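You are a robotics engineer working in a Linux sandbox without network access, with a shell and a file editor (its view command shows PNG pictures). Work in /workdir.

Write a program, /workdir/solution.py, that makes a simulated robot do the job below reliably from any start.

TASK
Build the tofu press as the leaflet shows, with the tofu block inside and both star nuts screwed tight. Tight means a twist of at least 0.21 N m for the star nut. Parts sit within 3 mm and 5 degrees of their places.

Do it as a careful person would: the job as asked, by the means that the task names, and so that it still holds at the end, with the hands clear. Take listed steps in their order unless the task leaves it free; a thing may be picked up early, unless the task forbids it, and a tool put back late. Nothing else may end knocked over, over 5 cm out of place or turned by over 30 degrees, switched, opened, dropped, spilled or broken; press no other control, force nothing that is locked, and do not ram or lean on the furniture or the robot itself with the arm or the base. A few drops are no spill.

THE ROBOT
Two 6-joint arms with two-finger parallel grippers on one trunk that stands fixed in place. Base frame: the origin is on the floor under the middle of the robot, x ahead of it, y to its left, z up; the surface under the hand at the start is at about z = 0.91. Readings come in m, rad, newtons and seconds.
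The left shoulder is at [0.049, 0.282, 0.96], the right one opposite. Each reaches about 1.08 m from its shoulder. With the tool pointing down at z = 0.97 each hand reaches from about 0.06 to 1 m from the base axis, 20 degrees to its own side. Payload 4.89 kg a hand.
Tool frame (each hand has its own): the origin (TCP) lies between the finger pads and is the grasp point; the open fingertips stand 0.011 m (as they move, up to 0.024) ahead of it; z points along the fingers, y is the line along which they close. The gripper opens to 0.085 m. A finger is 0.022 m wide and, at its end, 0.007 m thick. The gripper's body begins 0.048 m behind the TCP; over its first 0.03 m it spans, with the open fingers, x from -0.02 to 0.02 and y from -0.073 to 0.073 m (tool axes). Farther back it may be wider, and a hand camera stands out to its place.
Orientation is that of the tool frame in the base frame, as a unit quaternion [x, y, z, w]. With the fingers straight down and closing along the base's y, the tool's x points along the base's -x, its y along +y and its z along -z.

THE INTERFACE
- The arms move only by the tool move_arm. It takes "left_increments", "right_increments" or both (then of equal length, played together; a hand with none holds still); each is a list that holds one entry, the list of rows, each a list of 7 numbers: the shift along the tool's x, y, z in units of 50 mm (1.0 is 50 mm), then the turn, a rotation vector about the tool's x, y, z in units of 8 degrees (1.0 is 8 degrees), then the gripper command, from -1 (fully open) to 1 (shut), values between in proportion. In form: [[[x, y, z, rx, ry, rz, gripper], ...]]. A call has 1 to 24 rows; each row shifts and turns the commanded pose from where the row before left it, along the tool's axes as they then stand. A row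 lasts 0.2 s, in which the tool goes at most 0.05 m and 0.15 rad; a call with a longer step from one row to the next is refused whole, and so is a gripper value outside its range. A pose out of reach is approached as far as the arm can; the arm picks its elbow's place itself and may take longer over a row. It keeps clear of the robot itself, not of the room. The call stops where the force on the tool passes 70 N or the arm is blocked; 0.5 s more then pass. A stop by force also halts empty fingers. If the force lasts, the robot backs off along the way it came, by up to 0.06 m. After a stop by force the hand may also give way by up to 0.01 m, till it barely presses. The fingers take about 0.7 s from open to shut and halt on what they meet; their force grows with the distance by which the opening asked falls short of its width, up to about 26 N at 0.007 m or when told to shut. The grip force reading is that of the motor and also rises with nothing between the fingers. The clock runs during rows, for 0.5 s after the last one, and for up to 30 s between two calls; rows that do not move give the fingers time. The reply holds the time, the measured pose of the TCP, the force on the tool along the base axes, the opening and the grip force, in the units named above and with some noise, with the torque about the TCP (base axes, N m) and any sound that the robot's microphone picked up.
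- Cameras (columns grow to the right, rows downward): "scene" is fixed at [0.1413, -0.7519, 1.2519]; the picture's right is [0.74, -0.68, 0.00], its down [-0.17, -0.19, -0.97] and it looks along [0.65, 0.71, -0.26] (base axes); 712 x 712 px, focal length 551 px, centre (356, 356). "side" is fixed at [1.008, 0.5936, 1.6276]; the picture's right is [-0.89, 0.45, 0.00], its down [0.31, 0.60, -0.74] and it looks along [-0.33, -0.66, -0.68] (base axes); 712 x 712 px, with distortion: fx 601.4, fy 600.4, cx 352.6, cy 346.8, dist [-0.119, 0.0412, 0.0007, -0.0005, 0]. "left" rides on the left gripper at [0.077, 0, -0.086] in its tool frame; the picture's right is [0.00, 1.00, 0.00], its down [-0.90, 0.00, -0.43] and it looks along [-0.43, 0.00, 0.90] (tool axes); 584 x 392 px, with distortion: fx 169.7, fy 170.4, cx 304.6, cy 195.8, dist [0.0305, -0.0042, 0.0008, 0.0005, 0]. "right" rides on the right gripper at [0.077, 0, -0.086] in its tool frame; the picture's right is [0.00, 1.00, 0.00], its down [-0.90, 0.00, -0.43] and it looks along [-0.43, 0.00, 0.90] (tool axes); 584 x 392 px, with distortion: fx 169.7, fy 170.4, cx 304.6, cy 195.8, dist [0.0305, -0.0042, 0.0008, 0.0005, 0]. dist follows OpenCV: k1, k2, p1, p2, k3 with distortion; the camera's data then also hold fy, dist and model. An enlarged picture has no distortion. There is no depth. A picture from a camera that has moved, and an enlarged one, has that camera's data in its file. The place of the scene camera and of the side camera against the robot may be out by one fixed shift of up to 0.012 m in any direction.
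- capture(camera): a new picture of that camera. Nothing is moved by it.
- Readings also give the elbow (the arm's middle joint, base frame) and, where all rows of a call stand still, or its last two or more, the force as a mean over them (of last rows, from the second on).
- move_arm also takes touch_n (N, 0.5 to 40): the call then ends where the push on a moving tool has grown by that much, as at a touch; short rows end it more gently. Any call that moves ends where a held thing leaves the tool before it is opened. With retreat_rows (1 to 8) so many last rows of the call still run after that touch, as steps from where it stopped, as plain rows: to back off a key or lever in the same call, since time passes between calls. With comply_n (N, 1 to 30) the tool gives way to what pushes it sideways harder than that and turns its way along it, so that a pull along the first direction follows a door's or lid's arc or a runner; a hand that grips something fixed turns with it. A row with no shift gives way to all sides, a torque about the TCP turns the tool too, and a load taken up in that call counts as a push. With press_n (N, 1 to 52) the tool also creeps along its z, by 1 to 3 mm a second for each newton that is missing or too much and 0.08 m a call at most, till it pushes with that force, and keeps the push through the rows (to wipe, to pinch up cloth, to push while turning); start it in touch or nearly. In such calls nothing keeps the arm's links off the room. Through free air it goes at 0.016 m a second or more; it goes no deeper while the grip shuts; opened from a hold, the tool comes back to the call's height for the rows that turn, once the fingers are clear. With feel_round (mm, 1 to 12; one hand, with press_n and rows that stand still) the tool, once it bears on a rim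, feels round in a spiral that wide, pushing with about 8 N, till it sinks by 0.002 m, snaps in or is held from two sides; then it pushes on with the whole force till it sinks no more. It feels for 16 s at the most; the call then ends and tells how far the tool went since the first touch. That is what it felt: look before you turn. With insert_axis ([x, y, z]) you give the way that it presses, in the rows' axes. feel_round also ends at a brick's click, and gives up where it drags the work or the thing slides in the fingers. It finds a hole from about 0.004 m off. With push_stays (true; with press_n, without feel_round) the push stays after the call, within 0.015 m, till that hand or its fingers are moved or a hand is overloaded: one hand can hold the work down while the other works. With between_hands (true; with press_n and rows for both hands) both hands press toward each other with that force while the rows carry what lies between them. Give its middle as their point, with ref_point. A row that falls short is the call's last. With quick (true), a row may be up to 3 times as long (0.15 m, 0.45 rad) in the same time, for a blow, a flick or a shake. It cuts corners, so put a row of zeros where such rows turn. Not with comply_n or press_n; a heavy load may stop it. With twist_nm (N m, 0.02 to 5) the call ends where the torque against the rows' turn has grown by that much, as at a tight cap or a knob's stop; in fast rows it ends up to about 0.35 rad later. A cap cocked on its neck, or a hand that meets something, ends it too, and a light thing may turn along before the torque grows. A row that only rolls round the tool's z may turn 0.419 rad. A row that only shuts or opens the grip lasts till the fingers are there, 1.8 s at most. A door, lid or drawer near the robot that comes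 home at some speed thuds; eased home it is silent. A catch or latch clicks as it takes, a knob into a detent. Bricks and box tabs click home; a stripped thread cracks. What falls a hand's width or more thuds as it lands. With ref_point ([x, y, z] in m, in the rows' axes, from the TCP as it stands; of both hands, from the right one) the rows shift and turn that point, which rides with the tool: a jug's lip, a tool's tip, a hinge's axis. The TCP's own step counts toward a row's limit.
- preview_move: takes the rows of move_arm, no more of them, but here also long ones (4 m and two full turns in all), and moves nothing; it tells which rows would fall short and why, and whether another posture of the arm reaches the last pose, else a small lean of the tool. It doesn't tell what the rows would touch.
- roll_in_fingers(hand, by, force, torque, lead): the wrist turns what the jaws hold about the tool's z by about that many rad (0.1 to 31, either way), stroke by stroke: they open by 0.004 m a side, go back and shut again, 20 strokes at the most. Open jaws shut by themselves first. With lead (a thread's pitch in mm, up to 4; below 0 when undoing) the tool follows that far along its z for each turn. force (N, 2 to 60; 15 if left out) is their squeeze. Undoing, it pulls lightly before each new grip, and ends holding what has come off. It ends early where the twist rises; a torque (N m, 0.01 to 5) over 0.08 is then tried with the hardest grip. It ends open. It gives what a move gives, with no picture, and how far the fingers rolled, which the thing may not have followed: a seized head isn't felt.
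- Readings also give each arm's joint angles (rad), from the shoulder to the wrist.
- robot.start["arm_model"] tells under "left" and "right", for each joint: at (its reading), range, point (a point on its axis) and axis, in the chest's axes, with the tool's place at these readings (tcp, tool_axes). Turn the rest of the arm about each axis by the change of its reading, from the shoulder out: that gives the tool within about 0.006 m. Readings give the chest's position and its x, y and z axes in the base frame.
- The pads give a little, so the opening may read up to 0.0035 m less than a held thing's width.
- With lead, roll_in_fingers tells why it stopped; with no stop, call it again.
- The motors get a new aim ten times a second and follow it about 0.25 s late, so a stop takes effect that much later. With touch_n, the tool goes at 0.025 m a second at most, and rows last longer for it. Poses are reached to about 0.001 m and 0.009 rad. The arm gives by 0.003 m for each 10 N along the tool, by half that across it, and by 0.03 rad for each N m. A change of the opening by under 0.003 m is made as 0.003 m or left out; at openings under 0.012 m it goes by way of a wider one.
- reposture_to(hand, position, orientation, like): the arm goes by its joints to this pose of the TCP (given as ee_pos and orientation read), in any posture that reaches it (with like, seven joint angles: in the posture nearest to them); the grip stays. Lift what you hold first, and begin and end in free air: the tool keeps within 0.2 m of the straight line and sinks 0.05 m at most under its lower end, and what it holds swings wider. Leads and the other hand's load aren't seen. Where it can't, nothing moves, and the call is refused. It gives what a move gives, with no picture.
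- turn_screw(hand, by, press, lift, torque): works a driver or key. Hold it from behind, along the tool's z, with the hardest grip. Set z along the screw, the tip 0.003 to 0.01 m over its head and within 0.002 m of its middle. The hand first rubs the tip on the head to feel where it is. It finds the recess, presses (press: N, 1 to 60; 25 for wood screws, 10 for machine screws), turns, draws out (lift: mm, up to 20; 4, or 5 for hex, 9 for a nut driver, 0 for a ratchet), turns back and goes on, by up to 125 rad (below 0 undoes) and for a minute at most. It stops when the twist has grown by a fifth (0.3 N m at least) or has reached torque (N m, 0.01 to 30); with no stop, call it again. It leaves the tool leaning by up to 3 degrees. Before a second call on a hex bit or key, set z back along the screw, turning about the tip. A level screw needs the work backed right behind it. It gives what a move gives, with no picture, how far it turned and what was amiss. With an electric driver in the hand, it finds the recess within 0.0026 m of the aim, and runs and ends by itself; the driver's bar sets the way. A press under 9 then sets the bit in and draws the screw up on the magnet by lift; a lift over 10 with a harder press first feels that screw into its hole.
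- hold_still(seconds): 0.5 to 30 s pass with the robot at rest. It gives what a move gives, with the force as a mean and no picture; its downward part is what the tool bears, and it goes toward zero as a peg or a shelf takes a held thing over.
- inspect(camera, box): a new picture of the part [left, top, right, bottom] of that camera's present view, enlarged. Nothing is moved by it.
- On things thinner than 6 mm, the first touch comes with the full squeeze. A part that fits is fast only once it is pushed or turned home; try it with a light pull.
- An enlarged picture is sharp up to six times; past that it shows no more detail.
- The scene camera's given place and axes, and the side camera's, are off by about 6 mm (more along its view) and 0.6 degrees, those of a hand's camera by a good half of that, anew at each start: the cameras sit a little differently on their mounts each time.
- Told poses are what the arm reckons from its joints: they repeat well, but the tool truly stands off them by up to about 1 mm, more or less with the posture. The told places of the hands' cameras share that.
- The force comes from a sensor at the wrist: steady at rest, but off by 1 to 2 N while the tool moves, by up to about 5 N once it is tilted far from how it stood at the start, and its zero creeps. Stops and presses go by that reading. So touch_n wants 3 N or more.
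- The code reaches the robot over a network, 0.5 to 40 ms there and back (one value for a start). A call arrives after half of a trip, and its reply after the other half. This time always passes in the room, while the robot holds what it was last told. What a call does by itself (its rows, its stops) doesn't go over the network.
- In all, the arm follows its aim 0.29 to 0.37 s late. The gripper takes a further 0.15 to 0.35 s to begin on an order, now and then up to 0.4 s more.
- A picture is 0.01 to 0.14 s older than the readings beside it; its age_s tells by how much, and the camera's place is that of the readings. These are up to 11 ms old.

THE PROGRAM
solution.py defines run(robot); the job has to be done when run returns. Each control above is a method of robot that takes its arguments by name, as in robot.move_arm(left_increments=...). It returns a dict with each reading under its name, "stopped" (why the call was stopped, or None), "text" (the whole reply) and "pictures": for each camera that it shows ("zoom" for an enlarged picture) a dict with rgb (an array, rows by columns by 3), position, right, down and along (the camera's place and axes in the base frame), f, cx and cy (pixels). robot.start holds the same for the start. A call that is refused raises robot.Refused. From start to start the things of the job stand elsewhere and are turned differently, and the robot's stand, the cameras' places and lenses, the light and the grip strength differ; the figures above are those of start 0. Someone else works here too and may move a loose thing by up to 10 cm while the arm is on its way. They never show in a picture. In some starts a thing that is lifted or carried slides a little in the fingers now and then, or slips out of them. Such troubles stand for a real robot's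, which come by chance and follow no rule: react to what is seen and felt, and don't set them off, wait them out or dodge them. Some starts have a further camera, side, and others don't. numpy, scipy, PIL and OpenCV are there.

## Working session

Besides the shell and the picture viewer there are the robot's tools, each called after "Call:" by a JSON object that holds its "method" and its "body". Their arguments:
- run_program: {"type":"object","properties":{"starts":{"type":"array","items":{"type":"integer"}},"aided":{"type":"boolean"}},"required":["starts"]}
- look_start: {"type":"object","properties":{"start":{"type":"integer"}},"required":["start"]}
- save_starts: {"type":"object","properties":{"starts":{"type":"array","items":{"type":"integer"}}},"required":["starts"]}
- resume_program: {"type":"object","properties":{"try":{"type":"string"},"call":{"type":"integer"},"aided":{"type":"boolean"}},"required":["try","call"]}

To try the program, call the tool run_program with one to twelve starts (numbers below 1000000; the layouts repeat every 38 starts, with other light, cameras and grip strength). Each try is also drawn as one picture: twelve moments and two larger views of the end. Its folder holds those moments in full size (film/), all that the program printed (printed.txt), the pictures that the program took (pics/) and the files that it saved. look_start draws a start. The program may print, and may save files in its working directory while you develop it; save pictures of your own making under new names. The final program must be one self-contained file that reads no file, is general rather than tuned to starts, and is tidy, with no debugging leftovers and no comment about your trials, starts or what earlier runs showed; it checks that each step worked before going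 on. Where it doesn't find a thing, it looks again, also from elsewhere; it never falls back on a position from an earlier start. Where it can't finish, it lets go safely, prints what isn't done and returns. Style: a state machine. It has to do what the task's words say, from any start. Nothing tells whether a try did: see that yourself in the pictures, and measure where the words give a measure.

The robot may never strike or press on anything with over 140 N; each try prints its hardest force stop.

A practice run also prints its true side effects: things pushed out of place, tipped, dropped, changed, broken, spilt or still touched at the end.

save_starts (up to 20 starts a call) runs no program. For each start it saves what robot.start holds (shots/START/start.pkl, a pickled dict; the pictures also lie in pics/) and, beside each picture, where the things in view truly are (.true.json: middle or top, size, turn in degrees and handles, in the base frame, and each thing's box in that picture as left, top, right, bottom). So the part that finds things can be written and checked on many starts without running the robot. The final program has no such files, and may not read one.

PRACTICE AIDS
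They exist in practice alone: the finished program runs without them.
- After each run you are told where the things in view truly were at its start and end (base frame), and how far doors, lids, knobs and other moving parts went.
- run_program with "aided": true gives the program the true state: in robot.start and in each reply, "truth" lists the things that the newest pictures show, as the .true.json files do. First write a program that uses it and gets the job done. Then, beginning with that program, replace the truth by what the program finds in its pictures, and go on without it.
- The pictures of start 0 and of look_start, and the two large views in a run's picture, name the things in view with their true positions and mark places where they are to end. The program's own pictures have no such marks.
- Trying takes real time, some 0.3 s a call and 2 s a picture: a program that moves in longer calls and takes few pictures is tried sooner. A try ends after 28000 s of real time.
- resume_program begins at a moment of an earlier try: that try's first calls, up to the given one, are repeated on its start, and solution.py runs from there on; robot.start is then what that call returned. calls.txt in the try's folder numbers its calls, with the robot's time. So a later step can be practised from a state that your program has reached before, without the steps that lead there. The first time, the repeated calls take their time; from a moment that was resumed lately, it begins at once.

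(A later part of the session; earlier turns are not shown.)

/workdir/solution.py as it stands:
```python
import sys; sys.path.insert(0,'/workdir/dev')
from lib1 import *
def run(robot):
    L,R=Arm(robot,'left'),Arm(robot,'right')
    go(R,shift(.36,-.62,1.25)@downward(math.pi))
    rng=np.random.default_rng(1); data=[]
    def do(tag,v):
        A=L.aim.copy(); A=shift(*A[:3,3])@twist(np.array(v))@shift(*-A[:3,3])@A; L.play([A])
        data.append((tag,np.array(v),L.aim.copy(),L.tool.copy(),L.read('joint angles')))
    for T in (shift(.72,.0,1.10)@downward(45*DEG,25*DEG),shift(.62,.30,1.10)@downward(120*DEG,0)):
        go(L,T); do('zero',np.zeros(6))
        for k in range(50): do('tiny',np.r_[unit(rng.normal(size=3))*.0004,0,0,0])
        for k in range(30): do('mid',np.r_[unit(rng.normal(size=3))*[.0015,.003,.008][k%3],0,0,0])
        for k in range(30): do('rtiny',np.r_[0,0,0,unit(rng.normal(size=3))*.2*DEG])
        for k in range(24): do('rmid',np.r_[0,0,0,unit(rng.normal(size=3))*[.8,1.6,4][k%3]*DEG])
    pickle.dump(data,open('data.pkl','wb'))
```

```bash
cd /workdir && for r in 013 015 016; do echo "=== $r"; cat runs/${r}_start33/solution.py | cut -c1-260; done; cut -c1-330 runs/013_start33/printed.txt | tail -32; cut -c1-200 runs/016_start33/printed.txt | tail -30
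```

```text
=== 013
import sys; sys.path.insert(0,'/workdir/dev')
from lib1 import *
B=at(.6082,-.0138,.91,45.82)
def txt(a): print('   TEXT',{k:v for k,v in a.reading.items() if not k.startswith(('left','right','chest','text','pictures','truth'))})
def st(a): print('  t',a.reading['time_s'],'tool',np.round(apply(inv(B),a.tool[:3,3])*1e3,1),round(heading(a.tool)/DEG,1),'gap',a.gap,a.squeeze,'F',a.read('contact_force'),'M',a.read('wrist_torque'),'q6',a.read('joint angles')[-1])
def near(r,P):
    t=min([t for t in r['truth'] if t['name']=='star nut'],key=lambda t:norm(np.array(t['centre'])-P[:3,3])); return at(*t['centre'][:2],.91,t['yaw'])
def run(robot):
    L,R=Arm(robot,'left'),Arm(robot,'right')
    L.opening=L.gap; R.opening=R.gap
    P=at(.291,-.166,.91,150); G=grasp(0,9,30,0,30)
    go(R,high(P@G)); R.grip(.05); go(R,shift(z=.04)@P@G); r=shot(R,P[:3,3]+[0,0,.02],.15,'nut pre'); P=near(r,P)
    go(R,shift(z=.04)@P@G); r=shot(R,P[:3,3]+[0,0,.02],.05,'nut pre'); P=near(r,P)
    go(R,P@G,SLOW); fine(R,P@G); R.grip(0); print('grip',R.gap,R.squeeze)
    go(R,high(P@G),CARRY); shot(R,R.tool[:3,3],.05,'nut held')
    Q=B@shift(-.086,0,.114)@turn(z=math.pi/2); go(R,high(Q@G),CARRY); H=shift(z=.004)@Q@G; go(R,H,CARRY); fine(R,H)
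    r=shot(R,R.tool[:3,3],.05,'nut hover'); tell(r,'star nut',B); st(R)
    R.play([R.aim]*8,press_n=6); txt(R); st(R)
    r=shot(R,R.tool[:3,3],.05,'nut touch'); tell(r,'star nut',B)
    R.call('roll_in_fingers',by=6.0,lead=1.25,torque=0.25); txt(R); st(R)
    r=shot(R,R.tool[:3,3],.05,'nut roll'); tell(r,'star nut',B)
    R.call('roll_in_fingers',by=31.0,lead=1.25,torque=0.25); txt(R); st(R)
    r=shot(R,R.tool[:3,3],.05,'nut roll'); tell(r,'star nut',B)
    R.call('roll_in_fingers',by=31.0,lead=1.25,torque=0.25); txt(R); st(R)
    r=shot(R,R.tool[:3,3],.05,'nut roll'); tell(r,'star nut',B); tell(r,'press base')
    dump()
=== 015
import sys; sys.path.insert(0,'/workdir/dev')
from lib1 import *
B=at(.6082,-.0138,.91,45.82)
def txt(a): print('   TEXT',{k:v for k,v in a.reading.items() if not k.startswith(('left','right','chest','text','pictures','truth'))})
def st(a): print('  t',a.reading['time_s'],'tool',np.round(apply(inv(B),a.tool[:3,3])*1e3,1),round(heading(a.tool)/DEG,1),'gap',a.gap,a.squeeze,'F',a.read('contact_force'),'M',a.read('wrist_torque'),'q6',a.read('joint angles')[-1],a.reading['stopped'],a.readin
def run(robot):
    L,R=Arm(robot,'left'),Arm(robot,'right')
    L.opening=L.gap; R.opening=R.gap
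    R.grip(0); R.weigh(); st(R)
    R.move(R.aim@shift(z=.008),0.01); st(R)
    for k in range(24):
        R.play([R.aim@turn(z=2*DEG)]);  st(R)
        if k%6==5: r=shot(R,R.tool[:3,3],.1,'nut roll'); tell(r,'star nut',B); tell(r,'press base'); txt(R)
    for k in range(18):
        R.play([R.aim@turn(z=-2*DEG)]);  st(R)
        if k%6==5: r=shot(R,R.tool[:3,3],.1,'nut roll'); tell(r,'star nut',B); tell(r,'press base'); txt(R)
    R.grip(.045)
=== 016
import sys; sys.path.insert(0,'/workdir/dev')
from lib1 import *
B=at(.6082,-.0138,.91,45.82)
def txt(a): print('   TEXT',{k:v for k,v in a.reading.items() if not k.startswith(('left','right','chest','text','pictures','truth'))})
def run(robot):
    L=Arm(robot,'left'); L.opening=0
    G=grasp(0,34,0,20,10); Q=B@shift(0,-.034,.014)
    def st(tag): print(tag,'t',L.reading['time_s'],'board',np.round(untwist(inv(Q)@L.tool@inv(G))/np.r_[[MM]*3,[DEG]*3],1),'F',L.read('contact_force'),bool(L.reading['stopped']))
    for dx,dy in((0,.8),(0,1.4),(0,2.2),(0,-1.4),(0,-2.2),(.6,0),(1.2,0),(-1.2,0),(-2.0,0),(1.5,1.5)):
        H=Q@shift(dx*MM,dy*MM,.0085)@G; L.move(H,SLOW); fine(L,H); st(f'== {dx} {dy} hover')
        s=L.move(Q@shift(dx*MM,dy*MM,-.001)@G,0.01,touch_n=6); st('  down')
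        if (inv(Q)@L.tool@inv(G))[2,3]>.003:
            L.play([L.aim]*3,press_n=10,feel_round=3,insert_axis=(L.aim[:3,:3].T@-UP).tolist()); st('  feel'); txt(L)
        r=shot(L,L.tool[:3,3],.1,'x'); tell(r,'long mould board',B); tell(r,'press base')
        L.move(shift(z=.009)@L.aim,SLOW)
    dump()
right go [ 0.291 -0.166  1.12 ] err [-0.6  0.1 -0.5] [-0.    0.   -0.23] None t 326.7 F [1.1 0.  0.2] gap 0.0319 0.0 dq 0.001 slack 0.361
right go [ 0.291  -0.166   0.9827] err [-0.6 -0.6  0.3] [-0.    0.11  0.34] None t 329.8 F [ 0.9 -0.1  0.2] gap 0.0501 0.2 dq 0.002 slack 0.475
right go [ 0.288  -0.113   0.9827] err [-0.8 -0.6 -0.2] [-0.23 -0.12 -0.17] None t 331.2 F [ 0.8 -0.3 -0.6] gap 0.0501 0.0 dq 0.001 slack 0.447
right go [ 0.288  -0.113   0.9427] err [-0.6 -0.4 -0. ] [-0.11 -0.   -0.17] None t 333.3 F [ 0.7 -0.5  0.4] gap 0.0501 0.1 dq 0.002 slack 0.475
   fine [-0.7 -0.3  0.1]
grip 0.0297 33.9
right go [ 0.288 -0.113  1.12 ] err [ 0.  -0.3  0. ] [-0.11 -0.   -0.05] None t 340.2 F [ 1.5 -0.1 -0.7] gap 0.0297 34.2 dq 0.001 slack 0.339
right go [ 0.5483 -0.0755  1.12  ] err [ 0.   0.1 -0.7] [0.01 0.11 0.17] None t 343.3 F [ 0.6 -0.3 -0.1] gap 0.0297 33.8 dq 0.001 slack 0.189
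right go [ 0.5483 -0.0755  1.0607] err [-0.1 -0.  -0.5] [0.01 0.11 0.17] None t 344.9 F [-0.3  0.9 -0.5] gap 0.0297 34.0 dq 0.001 slack 0.225
   fine [ 0.  -0.  -0.3]
   TRUTH star nut [-269.9   88.    11. ] 142.0 0 [0.91, 0.933] {}
   TRUTH star nut [-85.8   0.5 129. ] 136.0 1 [1.027, 1.051] {}
  t 345.7 tool [-86.   -0.  150.4] 166.0 gap 0.0297 33.7 F [-0.2  0.7 -0.4] M [-0.1  -0.01  0.02] q6 0.632
   TEXT {'stopped': None, 'time_s': 348.0}
  t 348.0 tool [-86.4   0.1 146.8] 166.0 gap 0.0297 33.7 F [-0.6 -1.   6.9] M [0.07 0.07 0.01] q6 0.632
   TRUTH star nut [-269.9   88.    11. ] 142.0 0 [0.91, 0.933] {}
   TRUTH star nut [-86.6  -0.2 125. ] 136.0 0 [1.024, 1.047] {}
   TEXT {'stopped': None, 'time_s': 377.8, 'fingers rolled': 6.004, 'strokes': 4}
  t 377.8 tool [-85.6  -0.7 146.2] -177.9 gap 0.0448 0.1 F [-0.1 -0.5  0.5] M [0.06 0.   0.  ] q6 0.346
   TRUTH star nut [-269.9   88.    11. ] 142.0 0 [0.91, 0.933] {}
   TRUTH star nut [-85.8   0.5 124. ] 152.0 0 [1.023, 1.046] {}
   TEXT {'stopped': None, 'time_s': 446.2, 'fingers rolled': 17.977, 'strokes': 7}
  t 446.2 tool [-86.8   0.9 144.9] 52.0 gap 0.0448 0.0 F [ 0.8 -0.3  0.2] M [0.03 0.13 0.02] q6 2.621
   TRUTH star nut [-269.9   88.    11. ] 142.0 0 [0.91, 0.933] {}
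   TRUTH star nut [-86.5   1.2 121. ] -158.0 0 [1.019, 1.042] {}
   TEXT {'stopped': 'the twist at the wrist rose to the torque asked for', 'time_s': 493.1, 'fingers rolled': 6.301, 'strokes': 5}
  t 493.1 tool [-86.7   0.7 144.1] -140.4 gap 0.0448 0.1 F [0.2 0.2 0.6] M [-0.02  0.04  0.  ] q6 -0.3
   TRUTH star nut [-269.9   88.    11. ] 142.0 0 [0.91, 0.933] {}
   TRUTH star nut [-86.5   1.2 119. ] -171.0 0 [1.018, 1.041] {}
   TRUTH press base [ 0.607 -0.014  0.967] 45.0 0 [0.91, 1.024] {}
   fine [ 0.4  0.2 -0.4]
== 1.2 0 hover t 137.5 board [ 0.7 -0.1  7.9  0.   1.   0.3] F [ 0.1  0.2 -0.8] False
  down t 139.3 board [-0.4 -0.1  4.4  0.1  1.3  0.3] F [0.4 0.1 0.4] True
  feel t 156.5 board [ 3.4  0.3  0.7 -0.2 -0.9 -0.1] F [ 2.5 -1.9  7.4] False
   TEXT {'stopped': None, 'time_s': 156.5, 'the left tool went since the first touch': [0.0006, 0.0014, -0.0038]}
   TRUTH long mould board [  3.5 -34.   45. ] -134.0 3 [0.924, 0.986] {}
   TRUTH long mould board [208.4 -46.8  33. ] -133.0 0 [0.915, 0.971] {}
   TRUTH press base [ 0.608 -0.014  0.967] 46.0 0 [0.91, 1.024] {}
   fine [ 0.2 -0.3  0.3]
== -1.2 0 hover t 160.7 board [-1.4  0.2  8.8  0.6  0.1 -0.1] F [ 0.8  0.1 -1.4] False
  down t 162.7 board [-1.3  0.5 -0.6  0.6  0.1 -0.1] F [0.3 0.3 0.2] False
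   TRUTH long mould board [ -0.8 -33.9  44. ] -134.0 2 [0.924, 0.984] {}
   TRUTH long mould board [208.4 -46.8  33. ] -133.0 0 [0.915, 0.971] {}
   TRUTH press base [ 0.608 -0.014  0.967] 45.0 0 [0.91, 1.024] {}
   fine [ 0.  -0.2 -0. ]
== -2.0 0 hover t 164.4 board [-2.2  0.5  8.5  0.6  0.1 -0.1] F [ 0.6  0.2 -1.1] False
  down t 166.3 board [-1.8  0.3  3.8  0.6 -0.  -0. ] F [ 0.5  0.  -0.4] True
  feel t 183.8 board [-3.1  0.4 -3.1 -0.1 -0.4  1.2] F [7.3 1.2 7.4] False
   TEXT {'stopped': None, 'time_s': 183.8, 'the left tool went since the first touch': [-0.0017, -0.0009, -0.002]}
   TRUTH long mould board [ -3.6 -33.9  42. ] -133.0 0 [0.924, 0.98] {}
   TRUTH long mould board [208.4 -46.8  33. ] -133.0 0 [0.915, 0.971] {}
   TRUTH press base [ 0.606 -0.016  0.967] 47.0 0 [0.91, 1.024] {}
   fine [-0.1 -0.6 -0.5]
== 1.5 1.5 hover t 187.9 board [ 0.5  1.4  7.9  0.3  0.5 -0.3] F [ 0.1  0.2 -1.2] False
  down t 190.0 board [ 0.5  1.6  3.2  0.2  0.  -0.1] F [0.8 0.9 1. ] True
  feel t 207.2 board [ 4.7  1.  -0.4  0.5 -2.2 -0.3] F [1.4 0.8 7.3] False
   TEXT {'stopped': None, 'time_s': 207.2, 'the left tool went since the first touch': [0.002, 0.001, -0.0039]}
   TRUTH long mould board [  3.5 -34.   45. ] -134.0 3 [0.924, 0.986] {}
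   TRUTH long mould board [208.4 -46.8  33. ] -133.0 0 [0.915, 0.971] {}
   TRUTH press base [ 0.605 -0.016  0.967] 46.0 0 [0.91, 1.024] {}
```

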